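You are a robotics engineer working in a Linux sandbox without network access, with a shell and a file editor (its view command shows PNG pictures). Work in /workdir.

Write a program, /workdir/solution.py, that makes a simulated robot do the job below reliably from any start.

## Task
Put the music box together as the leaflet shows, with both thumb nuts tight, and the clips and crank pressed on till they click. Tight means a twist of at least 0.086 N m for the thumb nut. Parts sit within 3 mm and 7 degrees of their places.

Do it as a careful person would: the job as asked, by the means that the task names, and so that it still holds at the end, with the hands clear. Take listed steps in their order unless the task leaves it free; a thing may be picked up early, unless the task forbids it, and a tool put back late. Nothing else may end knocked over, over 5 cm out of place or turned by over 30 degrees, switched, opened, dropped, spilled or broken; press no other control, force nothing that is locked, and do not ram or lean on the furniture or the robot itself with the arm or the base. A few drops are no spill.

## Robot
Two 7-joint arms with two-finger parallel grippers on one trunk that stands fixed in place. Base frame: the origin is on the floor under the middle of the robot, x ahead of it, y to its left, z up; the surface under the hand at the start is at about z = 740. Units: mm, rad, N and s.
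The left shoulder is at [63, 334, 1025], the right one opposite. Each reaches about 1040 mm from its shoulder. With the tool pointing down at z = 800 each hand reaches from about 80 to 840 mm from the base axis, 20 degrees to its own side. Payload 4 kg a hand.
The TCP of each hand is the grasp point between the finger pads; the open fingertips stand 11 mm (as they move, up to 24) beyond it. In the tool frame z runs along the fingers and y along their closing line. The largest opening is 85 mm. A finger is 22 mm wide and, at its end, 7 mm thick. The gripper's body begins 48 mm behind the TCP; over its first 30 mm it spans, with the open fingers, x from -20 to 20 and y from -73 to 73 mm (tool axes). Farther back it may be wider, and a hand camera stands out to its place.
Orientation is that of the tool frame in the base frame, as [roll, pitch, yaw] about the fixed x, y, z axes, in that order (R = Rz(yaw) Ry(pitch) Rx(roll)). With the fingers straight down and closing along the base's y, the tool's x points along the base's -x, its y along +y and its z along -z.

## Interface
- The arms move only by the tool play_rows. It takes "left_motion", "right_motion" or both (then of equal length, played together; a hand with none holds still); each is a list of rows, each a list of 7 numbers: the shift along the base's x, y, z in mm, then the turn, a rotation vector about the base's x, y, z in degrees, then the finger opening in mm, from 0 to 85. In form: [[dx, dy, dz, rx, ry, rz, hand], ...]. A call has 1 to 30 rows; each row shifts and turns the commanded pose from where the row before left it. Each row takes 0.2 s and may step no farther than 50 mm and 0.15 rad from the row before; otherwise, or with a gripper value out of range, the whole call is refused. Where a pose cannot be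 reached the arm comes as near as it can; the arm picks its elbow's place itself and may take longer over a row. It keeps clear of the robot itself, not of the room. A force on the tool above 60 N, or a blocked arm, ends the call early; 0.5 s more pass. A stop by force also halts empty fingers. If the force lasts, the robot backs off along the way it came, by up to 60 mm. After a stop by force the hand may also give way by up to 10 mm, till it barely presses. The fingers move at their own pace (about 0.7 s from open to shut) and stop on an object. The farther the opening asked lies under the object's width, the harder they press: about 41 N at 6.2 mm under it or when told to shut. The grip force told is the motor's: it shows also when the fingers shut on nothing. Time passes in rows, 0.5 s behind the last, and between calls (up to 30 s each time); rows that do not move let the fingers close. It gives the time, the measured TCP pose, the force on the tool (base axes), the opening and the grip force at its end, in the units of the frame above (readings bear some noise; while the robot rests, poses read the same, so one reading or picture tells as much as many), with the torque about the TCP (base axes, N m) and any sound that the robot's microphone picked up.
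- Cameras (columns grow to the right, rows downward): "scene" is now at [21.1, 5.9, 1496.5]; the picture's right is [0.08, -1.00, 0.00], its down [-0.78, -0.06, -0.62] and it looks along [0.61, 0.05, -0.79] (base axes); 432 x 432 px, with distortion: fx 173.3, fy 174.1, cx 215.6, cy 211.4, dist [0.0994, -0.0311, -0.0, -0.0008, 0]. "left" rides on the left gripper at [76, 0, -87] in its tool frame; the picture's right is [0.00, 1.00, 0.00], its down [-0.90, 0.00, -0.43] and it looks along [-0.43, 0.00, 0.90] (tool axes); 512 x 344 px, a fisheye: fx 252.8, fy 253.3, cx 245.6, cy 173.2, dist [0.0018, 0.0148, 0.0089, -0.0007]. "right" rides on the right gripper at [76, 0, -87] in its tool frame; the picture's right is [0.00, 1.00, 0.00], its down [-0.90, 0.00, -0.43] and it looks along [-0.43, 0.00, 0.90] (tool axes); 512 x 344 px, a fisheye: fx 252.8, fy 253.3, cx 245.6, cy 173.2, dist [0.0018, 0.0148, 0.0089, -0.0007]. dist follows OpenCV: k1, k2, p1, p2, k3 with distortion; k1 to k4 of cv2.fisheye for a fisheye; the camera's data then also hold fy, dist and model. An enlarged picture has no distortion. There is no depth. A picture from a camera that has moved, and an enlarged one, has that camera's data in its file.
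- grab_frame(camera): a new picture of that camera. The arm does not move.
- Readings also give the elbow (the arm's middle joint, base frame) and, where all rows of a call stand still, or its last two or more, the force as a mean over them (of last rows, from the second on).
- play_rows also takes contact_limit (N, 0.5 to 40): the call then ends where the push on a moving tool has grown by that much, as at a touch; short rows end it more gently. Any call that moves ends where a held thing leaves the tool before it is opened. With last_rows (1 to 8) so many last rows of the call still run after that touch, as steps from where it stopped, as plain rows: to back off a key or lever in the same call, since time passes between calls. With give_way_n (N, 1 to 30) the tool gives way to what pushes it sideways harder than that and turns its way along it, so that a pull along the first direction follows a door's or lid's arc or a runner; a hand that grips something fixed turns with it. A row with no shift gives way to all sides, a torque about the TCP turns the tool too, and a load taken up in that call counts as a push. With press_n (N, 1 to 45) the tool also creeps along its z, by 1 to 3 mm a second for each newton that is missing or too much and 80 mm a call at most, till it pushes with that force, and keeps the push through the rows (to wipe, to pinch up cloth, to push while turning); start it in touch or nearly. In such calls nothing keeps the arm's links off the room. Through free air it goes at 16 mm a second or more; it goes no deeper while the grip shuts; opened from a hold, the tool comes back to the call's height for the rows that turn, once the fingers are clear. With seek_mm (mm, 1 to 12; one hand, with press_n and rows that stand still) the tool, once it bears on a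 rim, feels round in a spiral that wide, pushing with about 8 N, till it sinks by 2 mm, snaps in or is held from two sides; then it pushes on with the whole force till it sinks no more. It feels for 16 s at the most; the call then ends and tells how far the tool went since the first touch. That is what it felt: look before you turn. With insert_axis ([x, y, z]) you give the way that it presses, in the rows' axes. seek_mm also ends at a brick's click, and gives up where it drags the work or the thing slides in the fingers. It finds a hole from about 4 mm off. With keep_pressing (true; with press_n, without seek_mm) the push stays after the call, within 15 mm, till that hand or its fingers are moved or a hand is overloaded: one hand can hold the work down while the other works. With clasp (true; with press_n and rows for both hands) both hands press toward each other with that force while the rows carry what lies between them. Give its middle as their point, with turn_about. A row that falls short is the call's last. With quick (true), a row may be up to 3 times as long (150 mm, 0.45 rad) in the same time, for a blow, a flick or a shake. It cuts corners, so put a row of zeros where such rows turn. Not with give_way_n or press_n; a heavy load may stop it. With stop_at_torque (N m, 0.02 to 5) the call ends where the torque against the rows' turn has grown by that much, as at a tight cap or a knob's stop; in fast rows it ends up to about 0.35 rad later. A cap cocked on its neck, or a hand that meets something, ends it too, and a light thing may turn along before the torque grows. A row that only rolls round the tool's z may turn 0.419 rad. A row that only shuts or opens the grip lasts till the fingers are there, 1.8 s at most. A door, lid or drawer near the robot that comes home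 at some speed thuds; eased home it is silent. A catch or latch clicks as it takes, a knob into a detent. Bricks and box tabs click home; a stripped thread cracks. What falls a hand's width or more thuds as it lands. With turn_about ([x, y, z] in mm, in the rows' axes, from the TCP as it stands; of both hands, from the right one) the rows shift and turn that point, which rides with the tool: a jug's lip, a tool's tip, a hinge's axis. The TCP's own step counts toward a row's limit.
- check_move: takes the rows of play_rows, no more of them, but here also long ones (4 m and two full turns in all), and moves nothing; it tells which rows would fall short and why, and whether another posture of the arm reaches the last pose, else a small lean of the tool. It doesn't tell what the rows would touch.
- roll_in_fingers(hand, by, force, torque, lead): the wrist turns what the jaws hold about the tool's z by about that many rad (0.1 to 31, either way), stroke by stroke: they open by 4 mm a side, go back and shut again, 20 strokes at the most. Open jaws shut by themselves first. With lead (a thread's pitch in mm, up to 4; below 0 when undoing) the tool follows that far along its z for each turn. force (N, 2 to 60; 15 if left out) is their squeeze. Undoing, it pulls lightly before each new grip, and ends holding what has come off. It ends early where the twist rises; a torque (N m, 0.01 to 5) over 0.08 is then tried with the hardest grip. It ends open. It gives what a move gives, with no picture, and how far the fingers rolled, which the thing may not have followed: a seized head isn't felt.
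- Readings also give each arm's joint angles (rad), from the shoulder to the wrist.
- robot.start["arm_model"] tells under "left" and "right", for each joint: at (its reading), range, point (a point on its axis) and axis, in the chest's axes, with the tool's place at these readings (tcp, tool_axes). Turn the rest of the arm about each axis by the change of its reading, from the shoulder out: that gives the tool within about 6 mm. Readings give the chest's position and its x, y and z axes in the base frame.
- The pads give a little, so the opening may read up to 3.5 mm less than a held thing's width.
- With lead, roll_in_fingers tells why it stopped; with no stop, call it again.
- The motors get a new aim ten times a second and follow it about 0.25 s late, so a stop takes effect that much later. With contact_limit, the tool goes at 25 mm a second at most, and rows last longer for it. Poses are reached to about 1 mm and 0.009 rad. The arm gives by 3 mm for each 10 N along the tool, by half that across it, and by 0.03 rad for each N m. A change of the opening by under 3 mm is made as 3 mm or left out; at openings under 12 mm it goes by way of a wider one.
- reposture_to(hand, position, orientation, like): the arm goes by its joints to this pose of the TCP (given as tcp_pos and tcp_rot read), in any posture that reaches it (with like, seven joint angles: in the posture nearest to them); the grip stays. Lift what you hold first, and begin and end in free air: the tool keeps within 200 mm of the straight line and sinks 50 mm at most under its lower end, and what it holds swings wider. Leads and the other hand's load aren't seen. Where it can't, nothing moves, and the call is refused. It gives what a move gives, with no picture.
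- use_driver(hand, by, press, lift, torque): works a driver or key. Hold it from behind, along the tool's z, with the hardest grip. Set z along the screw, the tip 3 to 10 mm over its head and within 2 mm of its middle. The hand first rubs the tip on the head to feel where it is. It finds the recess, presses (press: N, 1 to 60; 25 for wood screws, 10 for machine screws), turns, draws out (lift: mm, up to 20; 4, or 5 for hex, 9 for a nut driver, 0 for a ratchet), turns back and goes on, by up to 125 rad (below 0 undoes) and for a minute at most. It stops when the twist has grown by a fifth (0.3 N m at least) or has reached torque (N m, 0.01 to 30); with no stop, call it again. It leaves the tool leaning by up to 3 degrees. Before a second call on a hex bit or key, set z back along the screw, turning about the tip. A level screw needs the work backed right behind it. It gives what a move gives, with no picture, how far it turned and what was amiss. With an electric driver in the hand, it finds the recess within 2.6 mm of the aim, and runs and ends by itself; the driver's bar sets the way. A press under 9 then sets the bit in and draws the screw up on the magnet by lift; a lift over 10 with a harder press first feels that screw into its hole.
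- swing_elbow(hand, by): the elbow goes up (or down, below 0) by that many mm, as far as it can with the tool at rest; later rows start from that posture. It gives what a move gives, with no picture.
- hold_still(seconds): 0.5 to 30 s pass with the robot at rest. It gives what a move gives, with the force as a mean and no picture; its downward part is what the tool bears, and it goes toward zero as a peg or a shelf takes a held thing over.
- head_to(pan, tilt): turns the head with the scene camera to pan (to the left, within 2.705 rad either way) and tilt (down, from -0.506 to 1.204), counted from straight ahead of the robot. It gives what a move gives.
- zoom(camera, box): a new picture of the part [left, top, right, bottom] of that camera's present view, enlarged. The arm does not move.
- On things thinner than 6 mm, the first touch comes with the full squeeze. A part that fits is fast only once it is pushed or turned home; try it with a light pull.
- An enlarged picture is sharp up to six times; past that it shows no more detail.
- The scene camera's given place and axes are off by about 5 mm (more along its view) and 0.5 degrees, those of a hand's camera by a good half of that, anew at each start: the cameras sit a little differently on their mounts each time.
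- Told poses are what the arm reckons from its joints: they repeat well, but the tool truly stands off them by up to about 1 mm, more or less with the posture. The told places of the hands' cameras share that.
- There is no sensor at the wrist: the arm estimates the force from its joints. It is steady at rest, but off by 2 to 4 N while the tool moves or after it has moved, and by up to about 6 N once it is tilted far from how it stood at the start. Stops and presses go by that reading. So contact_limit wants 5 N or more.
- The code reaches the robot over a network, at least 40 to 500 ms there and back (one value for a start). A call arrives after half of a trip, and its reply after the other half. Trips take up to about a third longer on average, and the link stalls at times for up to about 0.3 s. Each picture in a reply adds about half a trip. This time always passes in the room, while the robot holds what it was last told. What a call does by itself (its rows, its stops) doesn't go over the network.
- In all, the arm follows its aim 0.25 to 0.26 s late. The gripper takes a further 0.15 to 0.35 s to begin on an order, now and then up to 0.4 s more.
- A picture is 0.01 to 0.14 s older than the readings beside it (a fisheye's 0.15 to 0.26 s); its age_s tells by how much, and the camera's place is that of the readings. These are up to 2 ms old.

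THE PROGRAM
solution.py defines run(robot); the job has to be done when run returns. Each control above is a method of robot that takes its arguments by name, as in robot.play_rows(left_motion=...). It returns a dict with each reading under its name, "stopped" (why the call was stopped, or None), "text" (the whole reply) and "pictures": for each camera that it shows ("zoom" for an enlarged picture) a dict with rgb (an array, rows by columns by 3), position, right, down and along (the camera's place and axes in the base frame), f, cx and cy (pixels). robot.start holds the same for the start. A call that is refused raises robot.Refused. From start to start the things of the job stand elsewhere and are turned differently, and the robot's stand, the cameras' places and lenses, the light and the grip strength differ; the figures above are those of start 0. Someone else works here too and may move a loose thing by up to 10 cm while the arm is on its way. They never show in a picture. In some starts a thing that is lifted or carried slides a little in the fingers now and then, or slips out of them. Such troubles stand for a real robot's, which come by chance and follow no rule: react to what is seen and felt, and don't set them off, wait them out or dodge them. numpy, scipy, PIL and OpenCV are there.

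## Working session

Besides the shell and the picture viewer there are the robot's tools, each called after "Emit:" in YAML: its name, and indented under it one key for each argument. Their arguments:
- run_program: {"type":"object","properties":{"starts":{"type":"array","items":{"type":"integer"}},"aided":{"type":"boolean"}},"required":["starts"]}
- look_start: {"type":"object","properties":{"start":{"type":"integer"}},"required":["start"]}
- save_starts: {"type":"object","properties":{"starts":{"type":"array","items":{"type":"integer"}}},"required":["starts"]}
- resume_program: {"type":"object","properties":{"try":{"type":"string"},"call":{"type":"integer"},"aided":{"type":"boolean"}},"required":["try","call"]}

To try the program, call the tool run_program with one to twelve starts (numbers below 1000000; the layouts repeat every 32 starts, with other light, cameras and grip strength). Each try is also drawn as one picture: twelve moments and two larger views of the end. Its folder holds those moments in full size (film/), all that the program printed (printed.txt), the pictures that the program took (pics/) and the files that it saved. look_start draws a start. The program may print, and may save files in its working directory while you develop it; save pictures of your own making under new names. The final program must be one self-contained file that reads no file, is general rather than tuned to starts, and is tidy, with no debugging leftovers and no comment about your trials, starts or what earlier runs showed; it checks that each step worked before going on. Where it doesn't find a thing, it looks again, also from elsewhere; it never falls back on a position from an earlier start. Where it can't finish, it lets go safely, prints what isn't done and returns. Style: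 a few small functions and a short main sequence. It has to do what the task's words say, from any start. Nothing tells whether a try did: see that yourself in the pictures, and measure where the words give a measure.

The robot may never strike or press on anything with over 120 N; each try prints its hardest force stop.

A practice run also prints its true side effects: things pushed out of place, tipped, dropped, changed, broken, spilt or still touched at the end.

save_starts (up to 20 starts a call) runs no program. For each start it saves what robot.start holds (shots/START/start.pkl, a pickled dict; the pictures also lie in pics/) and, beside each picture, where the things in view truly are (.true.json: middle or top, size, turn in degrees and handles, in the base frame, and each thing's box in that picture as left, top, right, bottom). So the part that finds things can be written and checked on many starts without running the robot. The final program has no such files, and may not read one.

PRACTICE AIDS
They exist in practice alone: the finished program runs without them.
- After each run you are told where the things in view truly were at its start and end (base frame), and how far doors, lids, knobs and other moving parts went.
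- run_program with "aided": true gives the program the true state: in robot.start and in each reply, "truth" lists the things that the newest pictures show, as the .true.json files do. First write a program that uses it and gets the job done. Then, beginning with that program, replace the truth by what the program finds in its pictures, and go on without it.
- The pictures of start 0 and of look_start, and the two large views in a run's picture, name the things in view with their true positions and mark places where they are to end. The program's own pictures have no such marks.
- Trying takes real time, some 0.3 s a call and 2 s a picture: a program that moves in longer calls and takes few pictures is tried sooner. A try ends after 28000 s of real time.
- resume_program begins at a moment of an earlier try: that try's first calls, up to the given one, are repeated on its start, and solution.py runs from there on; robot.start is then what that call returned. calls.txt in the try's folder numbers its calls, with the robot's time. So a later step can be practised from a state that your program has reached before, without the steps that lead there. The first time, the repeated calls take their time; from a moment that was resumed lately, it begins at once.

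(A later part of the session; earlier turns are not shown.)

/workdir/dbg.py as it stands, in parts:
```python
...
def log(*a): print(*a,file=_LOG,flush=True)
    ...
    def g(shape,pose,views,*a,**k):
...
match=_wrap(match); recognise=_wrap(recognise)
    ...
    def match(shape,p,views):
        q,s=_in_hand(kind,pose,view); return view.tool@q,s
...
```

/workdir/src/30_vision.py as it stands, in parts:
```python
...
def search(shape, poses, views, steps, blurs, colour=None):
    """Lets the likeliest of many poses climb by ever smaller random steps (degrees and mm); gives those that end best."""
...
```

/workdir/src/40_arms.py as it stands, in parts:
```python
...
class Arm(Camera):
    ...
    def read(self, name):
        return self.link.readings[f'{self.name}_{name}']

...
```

```bash
cd /workdir && cat src/30_vision.py
```

```text
# ---------------------------------------------------------------- pictures

def screened(screens, points, eye):
    """Which points are hidden from an eye by any of some (shape, pose, margin)."""
    hidden = np.zeros(len(points), bool)
    for shape, pose, margin in screens:
        hidden |= shape.hides(apply(inv(pose), points), apply(inv(pose), eye), margin)
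    return hidden


def tones_of(rgb):
    """For each pixel, the logarithms of brightness, red over green and green over blue."""
    return np.log(cv2.GaussianBlur(np.float32(rgb), (0, 0), 0.7) + 8) @ np.array([[1 / 3, 1, 0], [1 / 3, -1, 1], [1 / 3, 0, -1]])


def bluest_tone(rgb):
    """The tone of the bluest thing of some size in a picture."""
    tones = tones_of(rgb)
    return np.median(tones[tones[..., 2] <= np.quantile(tones[..., 2], 0.08)], 0)


class View:
    """An enlarged picture with the pose of its camera, and the tone in which that camera usually sees the mat."""

    def __init__(self, picture, usual_mat=None):
        axes = Rotation.from_matrix(np.column_stack([picture[k] for k in ('right', 'down', 'along')])).as_matrix()
        self.pose = frame(picture['position'], axes)
        self.f, self.centre = picture['f'], np.array([picture['cx'], picture['cy']])
        self.rgb, self.usual_mat = np.asarray(picture['rgb'], np.float32), usual_mat
        self.size = np.array(self.rgb.shape[1::-1])
        self.screens = []
        self.slopes = {}

    @property
    def eye(self):
        return self.pose[:3, 3]

    def within(self, pose):
        """The same view in the frame of a pose."""
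        view = copy.copy(self)
        view.pose, view.screens = inv(pose) @ self.pose, [(shape, inv(pose) @ at, margin) for shape, at, margin in self.screens]
        return view

    def flatten(self, local):
        return self.centre + self.f * local[..., :2] / np.maximum(local[..., 2:], 1)

    def project(self, points):
        return self.flatten((points - self.eye) @ self.pose[:3, :3])

    def rays(self, pixels):
        flat = (np.asarray(pixels) - self.centre) / self.f
        return unit(flat @ self.pose[:3, :2].T + self.pose[:3, 2])

    def at_height(self, pixels, height):
        rays = self.rays(pixels)
        return self.eye + rays * ((height - self.eye[2]) / np.minimum(rays[..., 2:], -1e-3))

    def scale(self, point):
        """Pixels to a millimetre at a point."""
        return self.f / max(dot(point - self.eye, self.pose[:3, 2]), 1)

    def shows(self, points):
        """Which points are in the picture and not behind the things listed as its screens."""
        pixels = self.project(points)
        return ((pixels > 3) & (pixels < self.size - 4)).all(-1) & ~screened(self.screens, points, self.eye)

    @cached_property
    def colours(self):
        """For each pixel, one bit for each of the colours that it may be."""
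        tones = tones_of(self.rgb)
        mat = (np.abs(tones - self.usual_mat) < (0.7, 0.1, 0.12)).all(-1)
        tones -= np.median(tones[mat], 0) if mat.mean() > 0.02 else self.usual_mat
        return sum(cv2.inRange(tones, *np.array(ends, float)) & 1 << bit for bit, ends in enumerate(COLOURS.values()))

    def slope(self, blur):
        """Gradients of brightness and, counting more since shadows leave it alone, of hue."""
        if blur not in self.slopes:
            tones = cv2.GaussianBlur((self.rgb + 20) ** 1.5, (0, 0), blur)
            gain = 0.11 * (blur + 0.5) / cv2.dilate(tones, np.ones((6 * blur + 1,) * 2))
            mix = np.array([[0.33, 1.2, 0.8], [0.34, -1.2, 0.8], [0.33, 0, -1.6]], np.float32)
            self.slopes[blur] = [cv2.Sobel(tones, -1, *order) * gain @ mix for order in ((1, 0), (0, 1))]
        return self.slopes[blur]

    def ridges(self, blur, faint):
        """Edge directions at twice their angle, about 1 long on an edge and fading beside it."""
        if (blur, faint) not in self.slopes:
            across, down = self.slope(1)
            ridges = np.dstack([dot(down, down) - dot(across, across), -2 * dot(across, down)])
            ridges /= cv2.dilate(norm(ridges), np.ones((5, 5)))[..., None] + faint ** 2
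            self.slopes[blur, faint] = cv2.GaussianBlur(ridges, (0, 0), blur) * np.hypot(blur / 1.2, 1)
        return self.slopes[blur, faint]

    def nearest_edges(self, pixels, normals, reach, faint):
        """How far along each normal the likeliest edge lies, and how clear it is (0 to 1)."""
        steps = np.linspace(-reach, reach, 2 * int(min(reach, 14)) + 3)
        where = (pixels[:, None] + steps[:, None] * normals[:, None]).astype(np.float32)
        across, down = (cv2.remap(g, where, None, cv2.INTER_LINEAR) for g in self.slope(2 if reach > 14 else 1))
        nx, ny = normals.T[:, :, None, None]
        strength = np.maximum(norm(across * nx + down * ny) - norm(down * nx - across * ny), 0)
        before, here, after = strength[:, :-2], strength[:, 1:-1], strength[:, 2:]
        clear = here ** 2 / (here ** 2 + faint ** 2) * (here >= before) * (here > after)
        best = np.arange(len(pixels)), np.argmax(clear * here ** 0.5 * np.exp(-1.5 * (steps[1:-1] / reach) ** 2), 1)
        lean = (before - after)[best] / np.minimum(2 * (before - 2 * here + after)[best], -1e-9)
        return steps[1:-1][best[1]] + np.clip(lean, -1, 1) * (steps[1] - steps[0]), clear[best]


def behind(views, screens):
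    """The same views, with more things known to be in the way."""
    views = [copy.copy(view) for view in views]
    for view in views:
        view.screens = view.screens + screens
    return views


def edge_errors(shape, pose, view, reach):
    """For the edge points in sight: the points, their pixels to a mm of movement, errors in pixels, weights, clarity."""
    points, tangents, weights = shape.outline(apply(inv(pose), view.eye))
    points, tangents = apply(pose, points), tangents @ pose[:3, :3].T
    shown = view.shows(points)
    if shown.sum() < 3:
        return None
    points, tangents, weights = points[shown], tangents[shown], weights[shown]
    pixels = view.project(points)
    along = view.project(points + 0.1 * tangents) - pixels
    normals = unit(along)[:, ::-1] * (1, -1)
    rates = np.stack([dot(view.project(points + 0.1 * axis) - pixels, normals) * 10 for axis in AXES], 1)
    errors, clear = view.nearest_edges(pixels, normals, reach, shape.faint)
    return points, rates, errors, weights * np.minimum(10 * norm(along) / norm(rates), 1), clear


def fit(shape, pose, views, reaches=(4, 4, 3, 2, 1.5, 1, 1, 0.7, 0.7), doubt=(20, 20, 20, 15, 15, 15)):
    """Moves a pose till the shape's edges lie on those in the pictures; also gives the share of edges that do.

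    doubt tells how far off the first pose may be: in degrees about the axes, and in mm along them.
    """
    first, shifts = pose, np.zeros((len(views), 3))
    slack = np.r_[np.radians(doubt[:3]), doubt[3:], np.full(shifts.size, 0.4 if len(views) > 1 else 0.01)]
    for reach in reaches:
        middle, normal = apply(pose, shape.middle), np.diag(slack ** -2.0)
        pull = normal @ np.r_[twist_between(pose, first, middle), -shifts.ravel()]
        matched, total = 0.0, 1e-9
        for i, view in enumerate(views):
            scale = view.scale(middle)
            pixels = max(reach * scale, 2.5)
            found = edge_errors(shape, frame(shifts[i]) @ pose, view, pixels)
            if found is None:
                continue
            points, rates, errors, weights, clear = found
            rows = np.zeros((len(points), len(pull)))
            rows[:, :3], rows[:, 3:6], rows[:, 6 + 3 * i:9 + 3 * i] = np.cross(points - middle, rates), rates, rates
            trust = weights * clear / (errors ** 2 + (0.3 * pixels) ** 2) / 4
            normal += rows.T @ (rows * trust[:, None])
            pull += rows.T @ (errors * trust)
            matched += np.sum(weights * clear * np.exp(-0.5 * (errors / max(1.0, shape.rough * scale)) ** 2))
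            total += weights.sum()
        step = np.linalg.solve(normal, pull)
        pose, shifts = nudged(pose, step[:6], middle), shifts + step[6:].reshape(-1, 3)
    return pose, matched / total


def likeness(shape, poses, view, blur, colour=None):
    """How well each of many poses explains a picture, from 0 to 1: by its edges and, if one is named, by colour."""
    def at(image, pixels):
        return cv2.remap(image, pixels, None, cv2.INTER_NEAREST)

    def rate(poses):
        sights = np.einsum('nji,nj->ni', poses[:, :3, :3], view.eye - apply(poses, shape.middle))
        used, which = np.unique(np.argmax(sights @ SIGHTS.T, 1), return_inverse=True)
        points, colours = (np.array(column)[which] for column in zip(*map(shape.aspect, used)))
        local = apply((inv(view.pose) @ poses).astype(np.float32), points.astype(np.float32))
        edges, ahead, beside, skin = np.split(view.flatten(local).astype(np.float32), 4, 1)
        (dx, dy), (even, odd) = np.moveaxis(ahead - edges, -1, 0), np.moveaxis(at(ridges, edges), -1, 0)
        score = np.clip((even * (dx * dx - dy * dy) + odd * 2 * dx * dy) / (dx * dx + dy * dy + 1e-9), 0, 1)
        if colour:
            spilt = at(view.colours, beside) >> list(COLOURS).index(colour) & 1
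            score = 0.55 * score + 0.45 * (at(view.colours, skin) >> colours & 1) - 0.45 * spilt
        return score.mean(1)

    ridges = view.ridges(round(max(blur * view.scale(apply(poses[0], shape.middle)), 1)), shape.faint)
    return np.concatenate([rate(some) for some in np.array_split(poses, len(poses) // 500 + 1)])


def search(shape, poses, views, steps, blurs, colour=None):
    """Lets the likeliest of many poses climb by ever smaller random steps (degrees and mm); gives those that end best."""
    def rate(poses, blur):
        return sum(likeness(shape, poses, view, blur, colour) for view in views) / len(views)

    poses = poses[np.argsort(-rate(poses, blurs[0]))]
    for stage, blur in enumerate(blurs):
        poses = np.repeat(poses[:int(52 * 0.5 ** stage) + 8], 30, 0)
        twists = RANDOM.normal(size=(len(poses), 6)) * np.r_[np.radians(steps[:3]), steps[3:]] * 0.7 ** stage
        twists[::30] = 0
        poses = nudged(poses, twists, apply(poses, shape.middle))
        scores = rate(poses, blur).reshape(-1, 30)
        order = np.argsort(-scores.max(1))
        poses = poses[30 * order + scores.argmax(1)[order]]
    return poses


def best(finds):
    """The one of some (pose, score) with the highest score."""
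    return max(finds, key=lambda find: find[1], default=(None, 0))


def merit(shape, views, find):
    """Ranks (pose, score) of one shape so that each further edge that a pose explains counts for it."""
    (pose, score), length = find, 0
    for eye in (apply(inv(pose), view.eye) for view in views):
        points, tangents, weights = shape.outline(eye)
        length += weights @ norm(np.cross(tangents, unit(points - eye)))
    return score ** 2 * length


def match(shape, pose, views, doubt, colour=None, fine=0.7):
    """Finds a shape near a pose that may be off by so many degrees about, and mm along, the axes."""
    def rank(find):
        return merit(shape, views, find) * 0.985 ** norm(twist_between(pose, find[0], middle) / usual) ** 2

    doubt, middle = np.array(doubt, float), apply(pose, shape.middle)
    usual, blurs = np.r_[np.radians(doubt[:3]), doubt[3:]], np.geomspace(max(doubt[3:].max() / 2.5, fine), fine * 0.7, 6)
    guesses = search(shape, nudged(pose, RANDOM.normal(size=(2500, 6)) * usual, middle), views, doubt / 3, blurs, colour)
    finds = [fit(shape, guess, views, fine * np.array([4, 3, 2, 2, 1.5, 1, 1]), doubt) for guess in (pose, *guesses[:5])]
    return max(finds, key=rank)


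def resting(shape, up):
    """The pose in which a shape lies on the plane z = 0, its middle over the origin, with one of its directions up."""
    pose = tipping(up, Z) @ frame(-shape.middle)
    return frame(-Z * apply(pose, shape.cloud)[:, 2].min()) @ pose


def scattered(shape, up, count=1200):
    """Such poses turned at random, and leaning a little."""
    rest, leans = resting(shape, up), np.c_[RANDOM.normal(size=(count, 2)) * 3 / shape.radius, np.zeros((count, 4))]
    return turn(Z, RANDOM.uniform(0, 360, count)) @ nudged(rest, leans, apply(rest, shape.middle))


def patches(view, colour, area):
    """The pixels of each patch of a colour that shows, unscreened, over a level area between two corners."""
    mask = cv2.morphologyEx(view.colours >> list(COLOURS).index(colour) & 1, cv2.MORPH_OPEN, np.ones((3, 3)))
    pixels = np.argwhere(mask)[:, ::-1]
    places = view.at_height(pixels, area[0][2] + 10)
    pixels = pixels[view.shows(places) & ((places > area[0]) & (places < area[1]))[:, :2].all(1)]
    labels = cv2.connectedComponents(cv2.dilate(mask, np.ones((3, 3))))[1][pixels[:, 1], pixels[:, 0]]
    return [pixels[labels == label] for label in np.unique(labels)]


def spot(shape, colour, ups, view, area):
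    """Yields a pose and a score for each patch of a shape's colour in a picture, and each way that it may lie."""
    tinted = shape.tinted(colour)
    face, step = np.sort(np.ptp(tinted, axis=0))[1:].prod(), max(1.5, shape.radius / 40)
    steps = np.r_[np.array([60, 60, 100]) * step / shape.radius, step, step, 0.3]
    for pixels, up in itertools.product(patches(view, colour, area), ups):
        if 0.06 < len(pixels) / view.scale(view.at_height(pixels.mean(0), area[0][2])) ** 2 / face < 4:
            poses = frame(Z * area[0][2]) @ scattered(shape, up)
            middles, aims = apply(poses, tinted.mean(0)), RANDOM.choice(pixels, (3, len(poses))).mean(0)
            poses = frame(view.at_height(aims, middles[:, 2:]) - middles) @ poses
            pose = search(shape, poses, [view], steps, step * np.array([1.5, 1.2, 0.9, 0.7]), colour)[0]
            pose, score = fit(shape, pose, [view], step * np.array([2, 2, 1.5, 1, 1]), 5 * steps)
            yield pose, 0.3 * score + 0.7 * likeness(shape, pose[None], view, 0, colour)[0]


def credit(kind, pose, views):
    """How far a part's pose can be believed, whatever its edges say: it has to show, in its colours, above the board."""
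    shape, middle = kind.shape, apply(pose, kind.shape.middle)
    if middle[2] < -8 or BOARD.contains(middle):
        return 0
    return np.mean([min(view.shows(apply(pose, shape.outline(apply(inv(pose), view.eye))[0])).mean() / 0.7, 1)
                    * (0.5 + likeness(shape, pose[None], view, 0.5, kind.colour)[0]) for view in views])


def recognise(kind, pose, views):
    """The pose and score of a part that lies near a pose, whichever way it is turned."""
    def rank(find):
        return merit(shape, views, find) * credit(kind, find[0], views) ** 2

    shape, ups, step = kind.shape, kind.rests + kind.ups, max(1.5, kind.shape.radius / 40)
    steps = np.r_[np.ones(3) * 90 * step / shape.radius, np.ones(3) * step]
    area = apply(pose, shape.cloud).min(0) + np.array([(-150, -150, 0), (250, 250, 0)])
    spotted, _ = best(spot(shape, kind.colour, ups, views[0], area))
    finds = [match(shape, guess, views, np.r_[steps[:3], 4, 4, 8], kind.colour) for guess in (pose, spotted) if guess is not None]
    for doubt, coarse in (((5, 5, 8), 1.4), ((2.5, 2.5, 5), 1)):
        for turns in [scattered(shape, up, 3000) for up in ups] + [frame(axes=Rotation.random(6000, RANDOM).as_matrix())]:
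            middles = apply(pose, shape.middle) + RANDOM.normal(size=(len(turns), 3)) * doubt
            guesses = search(shape, frame(middles - apply(turns, shape.middle)) @ turns, views, coarse * steps,
                             coarse * step * np.array([1.5, 1.1, 0.8, 0.6, 0.4]), kind.colour)
            finds += [fit(shape, guess, views, (3, 2, 2, 1.5, 1, 0.7, 0.7)) for guess in guesses[:2]]
        pose, _ = max(finds, key=rank)
    centre = frame(shape.tinted(kind.colour).mean(0))
    flips = centre @ flipped(spins(2)) @ inv(centre)
    pose, score = max(finds + [match(shape, guess, views, steps, kind.colour) for guess in pose @ flips], key=rank)
    return pose, score * min(credit(kind, pose, views), 1)


def in_hand(kind, pose, view):
    """The pose and score, in the tool's frame, of a held part that may have slid between the pads or, if round, rolled."""
    def rank(find):
        aside = dot(apply(find[0], pinch) - apply(pose, pinch), Y)
        likelihood = 1.25 if find is still else 0.9 ** aside ** 2
        return likelihood * min(merit(shape, [view], (at, find[1])) for at in (find[0], pose))

    shape, roll = kind.shape, 8 if kind in (CRANK, COVER) else 2.5
    pinch = min((np.array(middle) for middle, _, _ in kind.pinches), key=lambda middle: norm(apply(pose, middle) - 12 * Z))
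    still = fit(shape, pose, [view], (1.5, 1.5, 1, 0.7, 0.5, 0.4, 0.4), (1.5, 2, 1.5, 0.6, 0.6, 0.6))
    slid = [match(shape, pose, [view], (roll, turned, roll, way, roll / 3, way), fine=0.4) for turned, way in ((6, 2), (16, 5))]
    found, score = max(still, *slid, key=rank)
    return kind.like(found, pose), score


def slot_clarity(cover, view):
    """How clearly both sides of the slot show where they would be if the cover had this pose."""
    wall = SLOT + np.stack(np.meshgrid(spread(-8, 8, 0.25), 0, spread(-13, 15, 0.25)), -1)[0]
    tones = np.log(cv2.remap(view.rgb, view.project(apply(cover, wall)).astype(np.float32), None, cv2.INTER_LINEAR) + 8)
    steps = norm(np.median(np.gradient(cv2.GaussianBlur(tones, (0, 0), 3), axis=0), axis=1))
    return steps.reshape(2, -1)[:, 8:-8].max(1).min()
```

```bash
cd /workdir && for r in 050_start122 050_start126 049_start110 049_start111; do echo == $r; n=$(grep -n "TROUBLE the bearing clip is not in its seat" runs/$r/log.txt | head -1 | cut -d: -f1); sed -n "$((n-62)),${n}p" runs/$r/log.txt | grep -E "match|contact_limit': 7|TROUBLE" | cut -c1-125; done; cat dbg.py
```

```text
== 050_start122
  d32 match clip 0.95 at [  2.66 366.52   6.19] moved [0.06 0.09 0.56] [-2.77  2.    0.06]
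119 l play n15 d[ -0.88   0.49 -30.32] -> [  1.98 361.58  27.37] F[-1.2  0.7  0.8] g48.1/0 dj0.57 {'contact_limit': 7} 
  d33 match clip 0.92 at [  3.51 366.76  35.89] moved [-0.21 -0.06  0.32] [-0.76  0.14 -0.03]
  d34 match clip 0.94 at [ 17.13  48.42 113.74] moved [-0.    0.25 -0.1 ] [-1.16 -0.1   0.12]
  d35 match case 0.79 at [-1.2  -0.85 43.36] moved [ 0.27 -0.01  0.86] [ 0.27  0.06 -0.06]
  d36 match clip 0.95 at [16.34 49.9  96.63] moved [-0.09  0.38 -0.07] [-0.36  0.02  0.08]
  d37 match case 0.77 at [-1.17 -0.63 43.35] moved [0.08 0.02 0.85] [0.39 0.05 0.14]
  d38 match clip 0.95 at [17.39 49.05 88.48] moved [-0.03  0.33 -0.05] [-0.26  0.05  0.09]
  d39 match case 0.79 at [-1.1  -0.78 43.22] moved [ 0.11 -0.44  0.72] [0.43 0.03 0.1 ]
133 l play n7 d[ 0. -0. -9.] -> [17.04 68.27 92.27] F[ 0.1 -0.4  0.3] g33.6/38 dj0.40 {'contact_limit': 7} {'stopped': 'stopp
  d40 match clip 0.93 at [17.39 48.84 91.19] moved [-0.04  0.27 -0.02] [-0.21  0.02  0.12]
  d41 match case 0.76 at [-1.44 -0.84 43.61] moved [-0.33 -0.38  1.11] [ 0.34  0.01 -0.22]
138 l play n7 d[ 0.  0. -9.] -> [16.24 68.33 92.67] F[0.8 0.5 0.7] g33.6/38 dj0.39 {'contact_limit': 7} {'stopped': 'stopped 
  d42 match clip 0.94 at [16.65 49.23 90.57] moved [ 0.02  0.17 -0.01] [-0.06  0.01  0.12]
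  d43 match case 0.77 at [-0.96 -0.76 43.47] moved [ 0.49 -0.17  0.97] [0.33 0.03 0.15]
143 l play n7 d[ 0.  0. -9.] -> [17.61 67.82 92.97] F[-0.4 -0.4  0.9] g33.6/37 dj0.38 {'contact_limit': 7} {'stopped': 'stopp
  d44 match clip 0.95 at [18.03 48.96 89.16] moved [-0.03  0.22 -0.02] [-0.13  0.04  0.07]
  d45 match case 0.80 at [-1.19 -0.81 43.1 ] moved [-0.21 -0.3   0.6 ] [ 0.44  0.02 -0.06]
148 l play n7 d[ 0.  0. -9.] -> [17.16 67.15 86.37] F[ 0.6 -0.3  0.5] g33.6/37 dj0.38 {'contact_limit': 7} 
157 l play n10 d[  0.17   0.57 -18.56] -> [ 17.05  49.41 110.17] F[-0.3  0.1  1.3] g0.0/28 dj0.07 {'contact_limit': 7} {'stop
158 l play n5 d[-0.03  0.07 -6.06] -> [ 17.04  49.31 110.17] F[ 0.1 -0.1  0.3] g0.0/25 dj0.07 {'contact_limit': 7} {'stopped'
  d46 match case 0.79 at [-0.43  0.09 43.08] moved [0.78 0.57 0.58] [ 0.28  0.07 -0.03]
  d47 match clip 0.82 at [18.07 46.92 77.51] moved [ 0.2  -2.96 -0.  ] [-1.65 -0.43  0.89]
  d48 match case 0.83 at [-0.18 -0.96 43.35] moved [ 0.29 -1.26  0.85] [-0.05 -0.1   0.07]
  d49 match clip 0.83 at [17.7  46.06 76.98] moved [-0.25 -3.   -0.44] [-0.17  0.03  0.47]
TROUBLE the bearing clip is not in its seat
== 050_start126
135 l play n7 d[-0.  0. -9.] -> [17.69 70.75 90.46] F[-1.2  2.1  2. ] g33.7/35 dj0.30 {'contact_limit': 7} {'stopped': 'stopp
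  d40 match clip 0.93 at [17.67 49.22 89.68] moved [-0.03  0.05  0.04] [ 0.15  0.24 -0.18]
  d41 match case 0.87 at [-1.2  -0.16 42.6 ] moved [0.05 0.05 0.1 ] [ 0.01 -0.07  0.01]
140 l play n7 d[-0.  0. -9.] -> [16.96 71.41 83.96] F[-1.7  4.9  2.9] g33.7/35 dj0.30 {'contact_limit': 7} 
  d42 match clip 0.79 at [-200.22  396.99    5.26] moved [ 3.68  3.64 -0.2 ] [0.6  2.4  0.13]
152 r play n15 d[ -1.21  -0.13 -30.06] -> [-193.85  385.93   25.13] F[0.7 0.  0.3] g47.2/0 dj0.97 {'contact_limit': 7} 
  d43 match clip 0.88 at [-200.15  397.24   32.31] moved [-0.35  0.94 -2.93] [7.5  3.88 0.18]
  d44 match clip 0.87 at [ 16.47 -61.91 114.17] moved [0.03 0.05 0.  ] [-0.06  0.03  0.02]
  d45 match case 0.81 at [-2.05  0.38 42.87] moved [-0.91  0.53  0.37] [-0.17 -0.13 -0.15]
  d46 match clip 0.87 at [ 15.37 -62.04  96.68] moved [ 0.03  0.05 -0.  ] [-0.04 -0.    0.16]
  d47 match case 0.77 at [-2.4   0.77 42.61] moved [-0.44  0.51  0.11] [-0.2  -0.12  0.03]
  d48 match clip 0.83 at [ 15.26 -60.85  87.5 ] moved [ 0.01  0.   -0.02] [-0.13 -0.02  0.09]
  d49 match case 0.74 at [-2.69  0.72 42.25] moved [-0.38  0.11 -0.25] [-0.16 -0.06 -0.01]
167 r play n7 d[-0.  0. -9.] -> [ 15.36 -86.38  87.83] F[ 3.9 -0.1 -0.1] g34.0/34 dj0.30 {'contact_limit': 7} 
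176 r play n10 d[ -0.27  -0.1  -19.22] -> [ 15.02 -59.88 111.33] F[ 2.8  2.8 -0.3] g0.0/22 dj0.71 {'contact_limit': 7} {'stop
177 r play n5 d[ 0.13 -1.6  -7.22] -> [ 15.23 -59.97 111.23] F[2.7 2.  0.2] g0.0/22 dj0.71 {'contact_limit': 7} {'stopped': '
  d50 match case 0.83 at [-1.43  0.09 43.25] moved [ 1.22 -0.52  0.75] [-0.26 -0.07  0.2 ]
  d51 match clip 0.51 at [ 16.68 -68.14  77.31] moved [ 0.07 -6.36 -0.36] [2.26 0.17 1.26]
  d52 match case 0.78 at [-1.76  1.4  43.36] moved [-0.39  1.5   0.86] [ 0.01  0.06 -0.02]
  d53 match clip 0.83 at [ 16.48 -66.96  76.41] moved [ 0.15 -6.33 -0.99] [17.95 -0.61  1.23]
TROUBLE the bearing clip is not in its seat
== 049_start110
101 l play n12 d[  0.    0.  -18.8] -> [19.28 12.92 77.89] F[-0.9  0.5  1.6] g31.7/36 dj0.02 {'contact_limit': 7} {'stopped':
  d28 match cylinder 0.61 at [ 18.8  -33.98  70.37] moved [ 0.04  0.15 -0.  ] [-0.01  0.    0.06]
  d29 match case 0.69 at [ 0.02 -0.28 41.74] moved [-0.31  0.06 -0.76] [-0.18  0.01  0.06]
  d30 match cylinder 0.76 at [ 18.78 -34.    69.66] moved [ 0.61 -0.3  -0.04] [0.13 0.   0.29]
  d31 match clip 0.86 at [106.14 403.2    5.94] moved [ 0.61 -0.26  0.07] [-0.61  0.08  0.27]
115 l play n15 d[  0.28   0.15 -30.62] -> [104.95 401.17  27.49] F[-1.7 -1.2  1. ] g48.0/0 dj0.48 {'contact_limit': 7} 
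  d32 match clip 0.95 at [105.15 404.06  36.45] moved [-0.28  0.89  0.12] [-0.14  0.35  0.35]
  d33 match clip 0.97 at [ 18.84  50.1  113.2 ] moved [-0.02  0.18 -0.17] [-1.61 -0.03  0.07]
  d34 match case 0.82 at [ 0.08 -0.61 42.79] moved [ 0.06 -0.2   0.29] [-0.1   0.2  -0.13]
  d35 match clip 0.96 at [18.03 49.98 96.63] moved [-0.03  0.22 -0.05] [-0.34  0.01  0.04]
  d36 match case 0.76 at [ 0.18 -0.9  42.94] moved [ 0.25 -0.22  0.44] [-0.09  0.27 -0.11]
  d37 match clip 0.97 at [19.22 49.21 87.78] moved [-0.    0.18 -0.03] [-0.07 -0.02  0.02]
  d38 match case 0.74 at [ 0.28 -0.61 42.95] moved [0.31 0.36 0.45] [-0.03  0.24  0.06]
129 l play n7 d[ 0.  0. -9.] -> [17.94 70.1  90.09] F[ 1.2 -1.3  1.8] g33.6/36 dj0.34 {'contact_limit': 7} {'stopped': 'stopp
  d39 match clip 0.97 at [17.53 50.43 89.35] moved [-0.02  0.17 -0.01] [-0.16  0.02  0.05]
  d40 match case 0.75 at [ 0.07 -0.95 42.9 ] moved [-0.04 -0.32  0.4 ] [-0.08  0.26 -0.05]
134 l play n7 d[ 0.  0. -9.] -> [18.8  68.13 84.29] F[2.3 0.2 1.8] g33.6/36 dj0.33 {'contact_limit': 7} 
143 l play n10 d[ -1.22   0.17 -17.97] -> [ 22.52  48.94 110.69] F[-1.4  0.2  4.8] g0.0/26 dj0.08 {'contact_limit': 7} 
  d41 match case 0.79 at [ 0.87 -0.6  41.27] moved [ 1.    0.41 -1.23] [-0.12 -0.3   0.25]
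  d42 match clip 0.77 at [18.52 46.09 74.1 ] moved [-0.32 -3.38 -2.28] [-1.82  3.02 -1.27]
  d43 match case 0.73 at [ 0.83  0.1  41.67] moved [-0.27  0.79 -0.83] [-0.01  0.03 -0.04]
  d44 match clip 0.83 at [19.18 47.28 74.84] moved [ 0.15 -2.82 -1.72] [ 0.68  0.88 -0.53]
TROUBLE the bearing clip is not in its seat
== 049_start111
143 l play n10 d[  0.18   0.03 -19.09] -> [ 23.18  48.   113.01] F[ 0.3 -0.4  0.4] g0.0/24 dj0.10 {'contact_limit': 7} {'stop
144 l play n5 d[-0.72  0.53 -6.89] -> [ 23.18  48.   112.91] F[ 0.5 -0.8  0.5] g0.0/27 dj0.10 {'contact_limit': 7} {'stopped'
  d40 match clip 0.92 at [ 17.03 187.78   7.2 ] moved [0.23 0.87 2.64] [-5.82 -0.11  0.96]
153 l play n14 d[ -0.37  -0.81 -29.66] -> [ 19.95 198.05  27.31] F[-2.4  1.   0.8] g40.0/0 dj0.04 {'contact_limit': 7} 
  d41 match clip 0.94 at [ 17.59 187.37  37.43] moved [ 0.3  -0.01  0.04] [-1.92  0.66  0.32]
  d42 match clip 0.90 at [ 18.29 -61.64 113.81] moved [-0.14  0.    0.11] [-0.23 -0.28 -0.1 ]
  d43 match case 0.86 at [ 1.22 -0.93 43.43] moved [ 0.53 -1.58  0.93] [-0.11  0.07 -0.05]
  d44 match clip 0.91 at [ 20.   -63.27  97.03] moved [-0.01  0.04  0.11] [-0.08 -0.17  0.05]
  d45 match case 0.82 at [ 1.69 -0.95 43.17] moved [0.52 0.06 0.67] [-0.3   0.5  -0.14]
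  d46 match clip 0.93 at [ 19.38 -62.56  88.49] moved [0.03 0.04 0.08] [ 0.1  -0.25  0.02]
  d47 match case 0.81 at [ 1.49 -1.2  43.13] moved [ 0.17 -0.03  0.63] [-0.15  0.52  0.07]
167 l play n7 d[ 0.  0. -9.] -> [ 21.03 -43.08  96.21] F[1.2 1.2 1.5] g33.5/37 dj0.78 {'contact_limit': 7} {'stopped': 'stopp
  d48 match clip 0.93 at [ 20.95 -63.7   88.56] moved [-0.    0.04  0.07] [ 0.2   0.   -0.03]
  d49 match case 0.80 at [ 1.53 -1.07 43.16] moved [0.43 0.24 0.66] [-0.11  0.07 -0.02]
172 l play n7 d[ 0.  0. -9.] -> [ 19.84 -42.07  89.71] F[0.5 4.1 2.3] g33.5/37 dj0.78 {'contact_limit': 7} 
181 l play n10 d[ -0.08   0.29 -18.6 ] -> [ 18.04 -61.45 113.41] F[0.9 0.5 2.9] g0.0/27 dj0.39 {'contact_limit': 7} {'stopped
182 l play n5 d[ 0.12  0.69 -7.1 ] -> [ 18.24 -61.35 113.41] F[0.9 1.2 3.6] g0.0/27 dj0.38 {'contact_limit': 7} {'stopped': '
  d50 match case 0.80 at [ 1.34 -1.38 43.1 ] moved [-0.13 -0.23  0.6 ] [-0.09  0.2   0.16]
  d51 match clip 0.82 at [ 19.71 -56.73  77.33] moved [-0.    6.56 -0.01] [-4.85  0.1   2.44]
  d52 match case 0.77 at [ 1.   -0.98 42.35] moved [-0.18  0.47 -0.15] [-0.22 -0.14 -0.06]
  d53 match clip 0.85 at [ 19.52 -56.56  76.44] moved [ 0.43  6.28 -0.77] [-5.18  0.35  2.14]
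TROUBLE the bearing clip is not in its seat
# ---- development hooks (not part of the final program)
import pickle, time as _time, traceback
from PIL import Image
np.set_printoptions(precision=2,suppress=True,linewidth=200)
_LOG=open('log.txt','w'); _N=[0]; _CALLS=[0]; _T0=_time.process_time()
def log(*a): print(*a,file=_LOG,flush=True)
def brief(p): return f'{p[:3,3]} r{np.degrees(rotvec(p))}'
def _draw(view,items,size=512):
    im=(255*(view.rgb/255)**.75).astype(np.uint8); k=size/im.shape[0]; im=cv2.resize(im,None,fx=k,fy=k)
    for shape,pose in items:
        p,t,w=shape.outline(apply(inv(pose),view.eye)); p=apply(pose,p); s=view.shows(p)
        for (u,v),ww in zip((view.project(p[s])+.5)*k-.5,w[s]): cv2.circle(im,(int(u*16),int(v*16)),9,(0,255,0) if ww>.9 else (255,0,255),-1,cv2.LINE_AA,4)
    return im
def shot(view,items,name):
    _N[0]+=1; im=_draw(view,items); cv2.putText(im,f'{_N[0]} {name}',(4,18),0,.6,(255,255,0),2); Image.fromarray(im).save(f'd{_N[0]:03d}.jpg',quality=88); return _N[0]
_NAMES={id(k.shape):k.name.split()[-1] for k in KIT}; _NAMES.update({id(CASE):'case',id(BOARD):'board'})
_depth=[0]
def _wrap(f):
    def g(shape,pose,views,*a,**k):
        _depth[0]+=1
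        try: r=f(shape,pose,views,*a,**k)
        finally: _depth[0]-=1
        if _depth[0]==0:
            sh=getattr(shape,'shape',shape); nm=_NAMES.get(id(sh),'other')
            n=shot(views[-1],[(sh,r[0])],f'{nm} {r[1]:.2f}')
            kind=[k for k in KIT if k.shape is sh]; q=kind[0].like(r[0],pose) if kind else r[0]
            tw=twist_between(pose,q,apply(pose,sh.middle))
            log(f'  d{n} {f.__name__} {nm} {r[1]:.2f} at {apply(q,sh.middle)} moved {tw[3:]} {np.degrees(tw[:3])}')
            pickle.dump(dict(name=nm,prior=pose,pose=r[0],score=r[1],args=a,views=[dict(mat=v.usual_mat,pose=v.pose,f=v.f,centre=v.centre,rgb=v.rgb.astype(np.uint8),tool=getattr(v,'tool',None),
              screens=[(s.boxes,s.rods,p,m) for s,p,m in v.screens]) for v in views]),open(f'd{n:03d}.pkl','wb')) if KEEP else 0
        return r
    return g
KEEP=False
match=_wrap(match); recognise=_wrap(recognise)
_in_hand=in_hand
def in_hand(kind,pose,view):
    def match(shape,p,views):
        q,s=_in_hand(kind,pose,view); return view.tool@q,s
    q,s=_wrap(match)(kind.shape,view.tool@pose,[view.within(inv(view.tool))]); return inv(view.tool)@q,s
_SEEN={}
def _truth(r):
    try:
        T=r.get('truth') or []; T=T.get('things',T) if isinstance(T,dict) else T
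        for t in T:
            p=np.array(t.get('centre',t.get('middle')),float); old=_SEEN.setdefault(t['name'],[])
            if not any(norm(p-q)<3.5 for q in old):
                old.append(p); log('  TRUTH',t['name'],apply(_ARMS[0].base,p).round(),{k:v for k,v in t.items() if 'yaw' in k or 'tilt' in k})
    except Exception as e: log('  truth?',e,str(r.get('truth'))[:200])
_fb=Bench.find_board
def find_board(self): _fb(self); _SEEN.clear(); log('LEAF',[apply(p,np.array([0,0,150.])).round() for s,p in self.fixtures[1:]],'kit',inv(self.arms[0].base)[:3,3].round())
Bench.find_board=find_board
_call=Link.call
def _logged(self,name,**a):
    _CALLS[0]+=1
    try: r=_call(self,name,**a)
    except Trouble as t: log('  REFUSED',t); raise
    _truth(r)
    if name not in('zoom','head_to'):
        side=a.get('hand') or ('left' if 'left_motion' in a else 'right'); arm=[x for x in _ARMS if x.name==side][0]
        rows=np.array(a.get(side+'_motion',[[0]*7])); opts={k:v for k,v in a.items() if k not in('left_motion','right_motion','position','orientation','like','hand')}
        extra={k:(v[:75] if isinstance(v,str) else v) for k,v in r.items() if not k.startswith(('left','right','chest','head','stopped in')) and k not in('text','pictures','t','truth') and v}
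        extra.update({'REACH':str(v)[:90] for k,v in r.items() if 'reach' in k})
        dj=(np.array(arm.read('joint angles'))-arm.posture(arm.pose)[0]+np.pi)%(2*np.pi)-np.pi
        log(f'{_CALLS[0]} {side[0]} {name[:4]} n{len(rows)} d{rows[:,:3].sum(0)} -> {arm.pose[:3,3]} F{np.array(arm.read("force")).round(1)} g{arm.read("finger_gap"):.1f}/{arm.read("grip_force"):.0f} dj{np.abs(dj).max():.2f}',opts or '',extra or '')
    return r
Link.call=_logged
_ARMS=[]; _ainit=Arm.__init__
def _ai(self,*a): _ainit(self,*a); _ARMS.append(self)
Arm.__init__=_ai
_choose=choose
def choose(bench,seat):
    t=_time.process_time(); part,m=_choose(bench,seat)
    log(f'PLAN {seat.kind.name} cost {m.cost:.2f} {m.arm.name} w{m.width} last={m.last} from {part.middle.round()} tilts {between(-(part.pose@m.grasp)[:3,2],Z):.0f} {between(-(m.end@m.grasp)[:3,2],Z):.0f} end {m.end[:3,3].round()} cpu {_time.process_time()-t:.0f}'); return part,m
_insist=insist
def insist(bench,step,*a):
    log('=====',step.__name__,*[getattr(getattr(x,'kind',x),'name','') for x in a],'t',bench.link.readings['t']); return _insist(bench,step,*a)
_tinit=Trouble.__init__
def _ti(self,*a): _tinit(self,*a); log('TROUBLE',*a)
Trouble.__init__=_ti
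_run=run
def run(robot):
    try: _run(robot)
    except Exception: log(traceback.format_exc()); print('crash')
    log('cpu',_time.process_time()-_T0)
```

```bash
cd /workdir && cat > m_clipy.py <<'E'
import re,glob,sys,numpy as np
num=lambda s:np.array(s.split(),float)
np.set_printoptions(precision=1,suppress=True)
rows=[]
for f in sorted(glob.glob('runs/*/log.txt')):
    if int(f[5:8])<int(sys.argv[1]): continue
    for s in [s for s in open(f).read().split('===== ') if s.startswith('fill bearing')]:
        for p in s.split('PLAN ')[1:]:
            L=p.split('\n')
            if 'last=True' not in L[0]: continue
            tilt=re.search(r'tilts (\d+) (\d+)',L[0]).groups(); arm=re.search(r'cost \S+ (\w)',L[0])[1]
            held=False; looks=[]; before=None; res=''; pre=None
            for l in L[1:]:
                m=re.match(r'(\d+) ([lr]) (\w+) n(\d+) d\[(.*?)\] -> \[(.*?)\] F\[(.*?)\] g([\d.]+)/(\d+)',l)
                c=re.match(r'  d\d+ match clip (\S+) at \[(.*?)\] moved \[(.*?)\] \[(.*?)\]',l)
                if c and held: looks.append((float(c[1]),num(c[3])))
                elif c and not looks: pre=(num(c[2])[2],num(c[3]))
                elif c and not res: res='MISS dy %.1f'%num(c[3])[1]
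                if m:
                    held=float(m[8])>2 and int(m[9])>10
                    if held and 'contact_limit' in l: before=(num(m[6]),num(m[7]))
                    if 'snap' in l and not res:
                        if held:
                            dy=(num(m[6])-before[0])[1]; res='snap dy %.1f dF %.1f'%(dy,(num(m[7])-before[1])[1])
                        else: res='pushed'
            if len(looks)>2: print(f[5:8],f[14:].split('/')[0],arm,'/'.join(tilt),'prez %.1f %.1f'%(pre[0],pre[1][2]),'first',looks[0][1],'drift',sum(d for s,d in looks[1:]),'n',len(looks),'sc %.2f'%looks[-1][0],res)
E
python3 m_clipy.py 42 | sort -k3,3 -k4.4,4.5 | cut -c1-150
```

```text
046 102 l 46/45 prez 6.9 0.9 first [ 0.3  0.7 -0.3] drift [0.  0.1 0.5] n 4 sc 0.90 snap dy 0.0 dF 6.3
046 103 l 47/45 prez 7.1 -0.5 first [ 0.1  0.2 -0.1] drift [-0.   0.   0.3] n 4 sc 0.91 pushed
046 104 l 44/45 prez 20.4 0.7 first [-0.4  1.  -0.4] drift [ 0.3 -0.8 -0.7] n 4 sc 0.84 snap dy 0.2 dF 3.5
046 121 l 47/45 prez 6.6 0.9 first [-0.2 -0.3 -0.1] drift [0.  0.1 0.5] n 4 sc 0.95 pushed
046 98 l 45/45 prez 5.8 0.0 first [-0.3  0.1  0.3] drift [0.1 1.  0.1] n 6 sc 0.97 snap dy 0.3 dF 4.9
046 99 l 45/45 prez 76.1 0.6 first [ 0.3 -1.1  0.5] drift [-0.1  0.  -0.4] n 4 sc 0.66 pushed
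049 109 l 46/45 prez 5.8 1.6 first [-0.3  0.8  0.5] drift [-0.   0.1  0.2] n 8 sc 0.92 pushed
049 111 l 37/45 prez 7.2 2.6 first [ 0.3 -0.   0. ] drift [-0.1  0.1  0.4] n 5 sc 0.93 MISS dy 6.6
049 112 l 44/45 prez 6.8 0.3 first [ 0.3 -0.3 -0. ] drift [-0.  -0.  -0.1] n 4 sc 0.86 pushed
049 153 l 47/45 prez 7.4 1.6 first [-0.4 -0.  -0.3] drift [-0.4  0.1  0.9] n 5 sc 0.93 snap dy 0.0 dF 4.3
050 128 l 44/45 prez 6.5 -0.2 first [0.8 0.8 0.4] drift [-0.1 -0.   0.2] n 4 sc 0.92 snap dy 0.7 dF 4.8
050 130 l 45/45 prez 6.4 0.2 first [-0.5  0.4  0.1] drift [0.  0.5 0.1] n 4 sc 0.98 snap dy 0.6 dF 8.5
046 100 l 33/60 prez 6.1 0.6 first [ 0.1 -1.4 -0.5] drift [ 0.   0.3 -1.8] n 4 sc 0.94 snap dy -0.1 dF 4.2
046 101 l 33/60 prez 6.5 0.5 first [-0.3 -1.6 -0.1] drift [ 0.1  0.4 -0.2] n 4 sc 0.95 snap dy 0.1 dF 2.8
046 105 l 28/60 prez 6.9 0.3 first [ 0.4 -0.4 -0.5] drift [-0.   0.  -0.2] n 4 sc 0.93 snap dy 0.1 dF 4.1
046 106 l 36/60 prez 6.3 1.0 first [-0.5  0.2  0.3] drift [-0.2 -0.3 -0.8] n 4 sc 0.83 MISS dy 0.5
046 107 l 33/60 prez 5.6 -0.1 first [ 0.9 -0.1 -0.5] drift [-0.   0.1  0.1] n 4 sc 0.95 snap dy 0.0 dF 4.8
046 114 l 33/60 prez 6.7 0.1 first [ 0.3 -0.3  0.3] drift [-0.1  0.2  0.5] n 4 sc 0.93 pushed
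046 121 l 31/60 prez 6.7 0.2 first [-0.1  0.5  0.1] drift [0.  0.1 0.2] n 4 sc 0.92 snap dy 0.5 dF 4.3
046 99 l 40/60 prez 5.3 0.3 first [ 0.7 -1.4  1.4] drift [-0.1 -3.3  0. ] n 4 sc 0.90 MISS dy 3.2
049 108 l 30/60 prez 7.2 1.3 first [-0.3 -0.4  0.1] drift [ 0.  -0.  -0.2] n 4 sc 0.88 snap dy 0.7 dF 4.4
049 110 l 28/60 prez 5.9 0.1 first [-0.3  0.9  0.1] drift [-0.1  0.8 -0.3] n 5 sc 0.97 MISS dy -3.4
049 111 l 29/60 prez 4.4 -0.2 first [ 0.6 -0.3  3.5] drift [-0.1  0.2 -0.2] n 4 sc 0.92 pushed
049 113 l 30/60 prez 6.5 0.1 first [-0.2 -0.3  0.1] drift [ 0.1  0.7 -0.3] n 4 sc 0.92 snap dy -0.0 dF 3.7
049 115 l 31/60 prez 6.9 -0.3 first [ 0.1  0.5 -0.2] drift [ 0.1 -0.2  0.2] n 4 sc 0.87 snap dy 0.8 dF 6.2
049 116 l 29/60 prez 7.4 0.8 first [-0.3  0.4  0. ] drift [ 0.   0.3 -0.1] n 4 sc 0.96 snap dy -0.3 dF 6.9
049 120 l 27/60 prez 7.4 0.5 first [0.6 0.2 0.1] drift [ 0.   0.4 -0.2] n 4 sc 0.91 snap dy 0.1 dF 3.3
049 131 l 29/60 prez 8.3 0.8 first [ 0.4 -0.1 -0.5] drift [-0.1  0.  -0.1] n 4 sc 0.90 pushed
049 153 l 31/60 prez 7.2 0.0 first [ 1.  -0.1  0.1] drift [-0.   0.1  0.1] n 4 sc 0.92 pushed
049 99 l 39/60 prez 6.9 1.9 first [ 0.6  0.3 -0. ] drift [ 0.  -0.   0.4] n 4 sc 0.88 snap dy 0.4 dF 4.8
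050 108 l 29/60 prez 7.2 0.6 first [0.5 0.  0.1] drift [ 0.1  0.  -0.2] n 4 sc 0.87 pushed
050 117 l 21/60 prez 5.2 1.0 first [ 1.  -0.7  1. ] drift [-0.1  0.6 -0.4] n 4 sc 0.88 snap dy 0.1 dF 4.2
050 118 l 33/60 prez 4.8 -0.9 first [0.8 0.8 3. ] drift [-0.   0.3 -0.2] n 4 sc 0.90 snap dy -0.3 dF 3.4
050 119 l 30/60 prez 6.3 0.6 first [-0.3  0.1  0.3] drift [-0.   0.6 -0.3] n 4 sc 0.93 pushed
050 119 l 34/60 prez 5.3 -0.5 first [-0.8  0.5  1.4] drift [ 0.2 -3.4  0.1] n 4 sc 0.89 MISS dy 3.1
050 122 l 31/60 prez 6.2 0.6 first [-0.2 -0.1  0.3] drift [-0.2  1.6 -0.3] n 7 sc 0.95 MISS dy -3.0
050 124 l 30/60 prez 7.6 0.7 first [ 0.3 -0.1 -0.8] drift [-0.  -0.1 -0.4] n 4 sc 0.91 snap dy 0.2 dF 4.8
050 125 l 31/60 prez 5.7 -0.2 first [-0.1  0.2 -0.1] drift [-0.   0.1  0.2] n 4 sc 0.94 pushed
050 126 l 32/60 prez 7.1 1.0 first [ 0.7 -0.1  0.2] drift [-0.1  0.2  0.3] n 5 sc 0.93 snap dy 0.7 dF 6.7
050 127 l 32/60 prez 5.8 0.7 first [-0.3  0.4 -0.4] drift [ 0.2 -0.6 -0. ] n 4 sc 0.90 pushed
050 129 l 32/60 prez 5.6 0.4 first [ 0.1  0.6 -0.3] drift [-0.2  0.2 -0.2] n 4 sc 0.91 snap dy -0.4 dF 6.2
050 122 l 0/0 prez 10.0 0.0 first [-0.1 -0.5  0.2] drift [-0.  -0.   0.1] n 5 sc 0.89 snap dy -0.1 dF 3.2
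050 122 l 1/0 prez 77.0 0.2 first [ 0.1 -0.   0.6] drift [ 0.2 -1.2  0.3] n 11 sc 0.86 
050 130 l 7/60 prez 3.2 0.7 first [-0.2 -0.4  0.3] drift [ 0.  -0.7 -0. ] n 6 sc 0.89 snap dy -1.1 dF 2.1
049 110 r 15/15 prez 78.2 0.5 first [-0.4  0.   0.3] drift [-0.2  0.2  0.5] n 4 sc 0.93 MISS dy 0.0
050 119 r 30/30 prez 76.5 0.0 first [-0.2 -1.9 -2.1] drift [0. 0. 0.] n 5 sc 0.97 MISS dy 2.3
046 107 r 44/45 prez 5.8 0.7 first [-0.3  0.5  0.2] drift [ 0.2 -0.9  0.1] n 4 sc 0.96 snap dy -0.2 dF -5.9
049 110 r 47/45 prez 6.5 1.1 first [-0.2  0.   0.2] drift [ 0.  -0.8  0.1] n 4 sc 0.95 snap dy -0.1 dF -2.8
049 111 r 39/45 prez 77.2 0.4 first [-0.1 -0.3  0.2] drift [-0.1 -0.7  0.1] n 4 sc 0.96 pushed
049 115 r 47/45 prez 7.3 2.0 first [0.1 0.2 0.2] drift [ 0.  -0.   0.6] n 5 sc 0.85 snap dy -0.5 dF -4.0
049 120 r 45/45 prez 6.0 -0.5 first [-0.2 -0.5  0. ] drift [-0.1  0.4 -0.3] n 4 sc 0.85 pushed
050 119 r 44/45 prez 5.6 -0.3 first [-0.2  0.3  0.2] drift [-0.1 -1.1  0.2] n 8 sc 0.94 snap dy -0.5 dF -4.8
050 122 r 47/45 prez 6.6 0.7 first [ 0.4  0.5 -0.1] drift [-0.1  0.1 -0. ] n 4 sc 0.90 snap dy -0.1 dF -6.2
050 124 r 46/45 prez 7.0 0.6 first [0.7 0.5 0.3] drift [-0.1 -0.4  0. ] n 5 sc 0.97 snap dy -0.4 dF -6.2
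050 126 r 45/45 prez 5.3 -0.2 first [-0.3  0.9 -2.9] drift [ 0.1  0.1 -0. ] n 4 sc 0.83 MISS dy -6.4
046 100 r 34/60 prez 7.3 1.6 first [ 0.4 -0.9 -0.3] drift [-0.2 -0.1  0.5] n 4 sc 0.91 snap dy -0.2 dF -1.9
046 101 r 40/60 prez 5.3 0.5 first [-0.6 -0.3 -0.1] drift [ 0.6  0.4 -2.1] n 8 sc 0.92 snap dy -0.2 dF -4.2
046 102 r 32/60 prez 6.4 0.7 first [ 0.2  0.6 -0.3] drift [-0.9 -0.4  0. ] n 4 sc 0.96 snap dy -0.2 dF -6.4
046 103 r 39/60 prez 6.1 0.3 first [-0.   0.1 -0.4] drift [ 0.  -0.8  0. ] n 4 sc 0.95 snap dy 0.2 dF -3.6
046 104 r 31/60 prez 5.9 0.7 first [1.  0.4 1.4] drift [-0.1 -0.4  0. ] n 4 sc 0.95 snap dy -0.4 dF -4.1
046 105 r 33/60 prez 5.3 0.4 first [-0.2  0.2  0.2] drift [ 0.1 -0.9 -0. ] n 4 sc 0.97 snap dy 0.0 dF -5.2
046 106 r 21/60 prez 6.2 1.5 first [-0.2 -0.3  0.6] drift [ 0.5 -0.3  0.8] n 4 sc 0.92 snap dy -0.5 dF -5.1
046 114 r 28/60 prez 6.5 0.8 first [0.6 0.5 0.1] drift [-0.1 -0.6 -0.3] n 4 sc 0.94 snap dy 0.2 dF -2.5
046 98 r 31/60 prez 6.3 0.1 first [-0.5 -0.  -0.1] drift [ 0.1 -1.2 -4. ] n 4 sc 0.94 snap dy 0.1 dF -4.5
046 99 r 50/60 prez 4.5 0.8 first [-0.6 -0.2  0.2] drift [ 0.  -0.6 -0.1] n 4 sc 0.95 pushed
049 108 r 30/60 prez 6.5 0.1 first [-0.1 -0.2  0.1] drift [ 0.  -0.1  0. ] n 4 sc 0.96 pushed
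049 109 r 28/60 prez 5.7 0.3 first [ 0.  -0.1  0.3] drift [ 0.  -2.2 -0.3] n 5 sc 0.97 snap dy -0.1 dF -4.8
049 112 r 29/60 prez 6.6 0.5 first [-0.3  0.5 -0.1] drift [-0.  -0.4 -0. ] n 4 sc 0.97 snap dy -0.2 dF -6.8
049 113 r 31/60 prez 7.2 2.4 first [-0.  -0.6 -0.1] drift [-0.  -0.1  0.2] n 4 sc 0.88 snap dy -0.0 dF -4.7
049 116 r 31/60 prez 7.0 1.6 first [ 0.2  0.8 -0.1] drift [-0.1 -0.4 -0.3] n 6 sc 0.94 pushed
049 116 r 34/60 prez 3.7 -1.9 first [ 0.3  0.2 -0.1] drift [ 0.   0.2 -0. ] n 11 sc 0.70 
049 131 r 51/60 prez 5.1 0.0 first [0.3 0.2 0.4] drift [-0.  -1.  -0.2] n 4 sc 0.98 snap dy -0.1 dF -5.8
049 99 r 47/60 prez 4.6 0.4 first [-0.8  0.3  0.1] drift [0.  0.1 0.1] n 4 sc 0.90 pushed
050 117 r 28/60 prez 6.3 0.2 first [0.1 0.6 0.2] drift [-0.1 -0.6 -0.4] n 4 sc 0.95 snap dy 0.3 dF -4.3
050 118 r 30/60 prez 6.5 0.9 first [-1.1  0.1 -0.6] drift [ 0.  -0.2 -0. ] n 4 sc 0.98 snap dy -0.3 dF -4.9
050 125 r 29/60 prez 8.1 1.3 first [-0.  -0.1 -0.1] drift [-0.   0.1 -0.1] n 4 sc 0.88 snap dy -0.3 dF -2.2
050 127 r 33/60 prez 6.0 0.6 first [-0.6  0.2  0.2] drift [-0.  -0.2 -0.2] n 5 sc 0.93 snap dy 0.0 dF -4.2
050 128 r 32/60 prez 6.4 0.5 first [-0.2  0.6  0.6] drift [-0.1 -0.1 -0.1] n 4 sc 0.92 snap dy -0.1 dF -7.2
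050 129 r 21/60 prez 4.6 1.0 first [ 0.4 -0.8  0.2] drift [-0.1 -0.9 -0.1] n 4 sc 0.96 snap dy -0.2 dF -1.6
050 108 r 9/15 prez 8.2 0.3 first [-0.4  0.3  0.3] drift [ 0.  -1.1  0.8] n 8 sc 0.88 pushed
050 126 r 8/15 prez 76.8 0.3 first [-0.2  0.6  0.2] drift [ 0.  -0.2  0.1] n 5 sc 0.93 snap dy 0.0 dF -1.1
```

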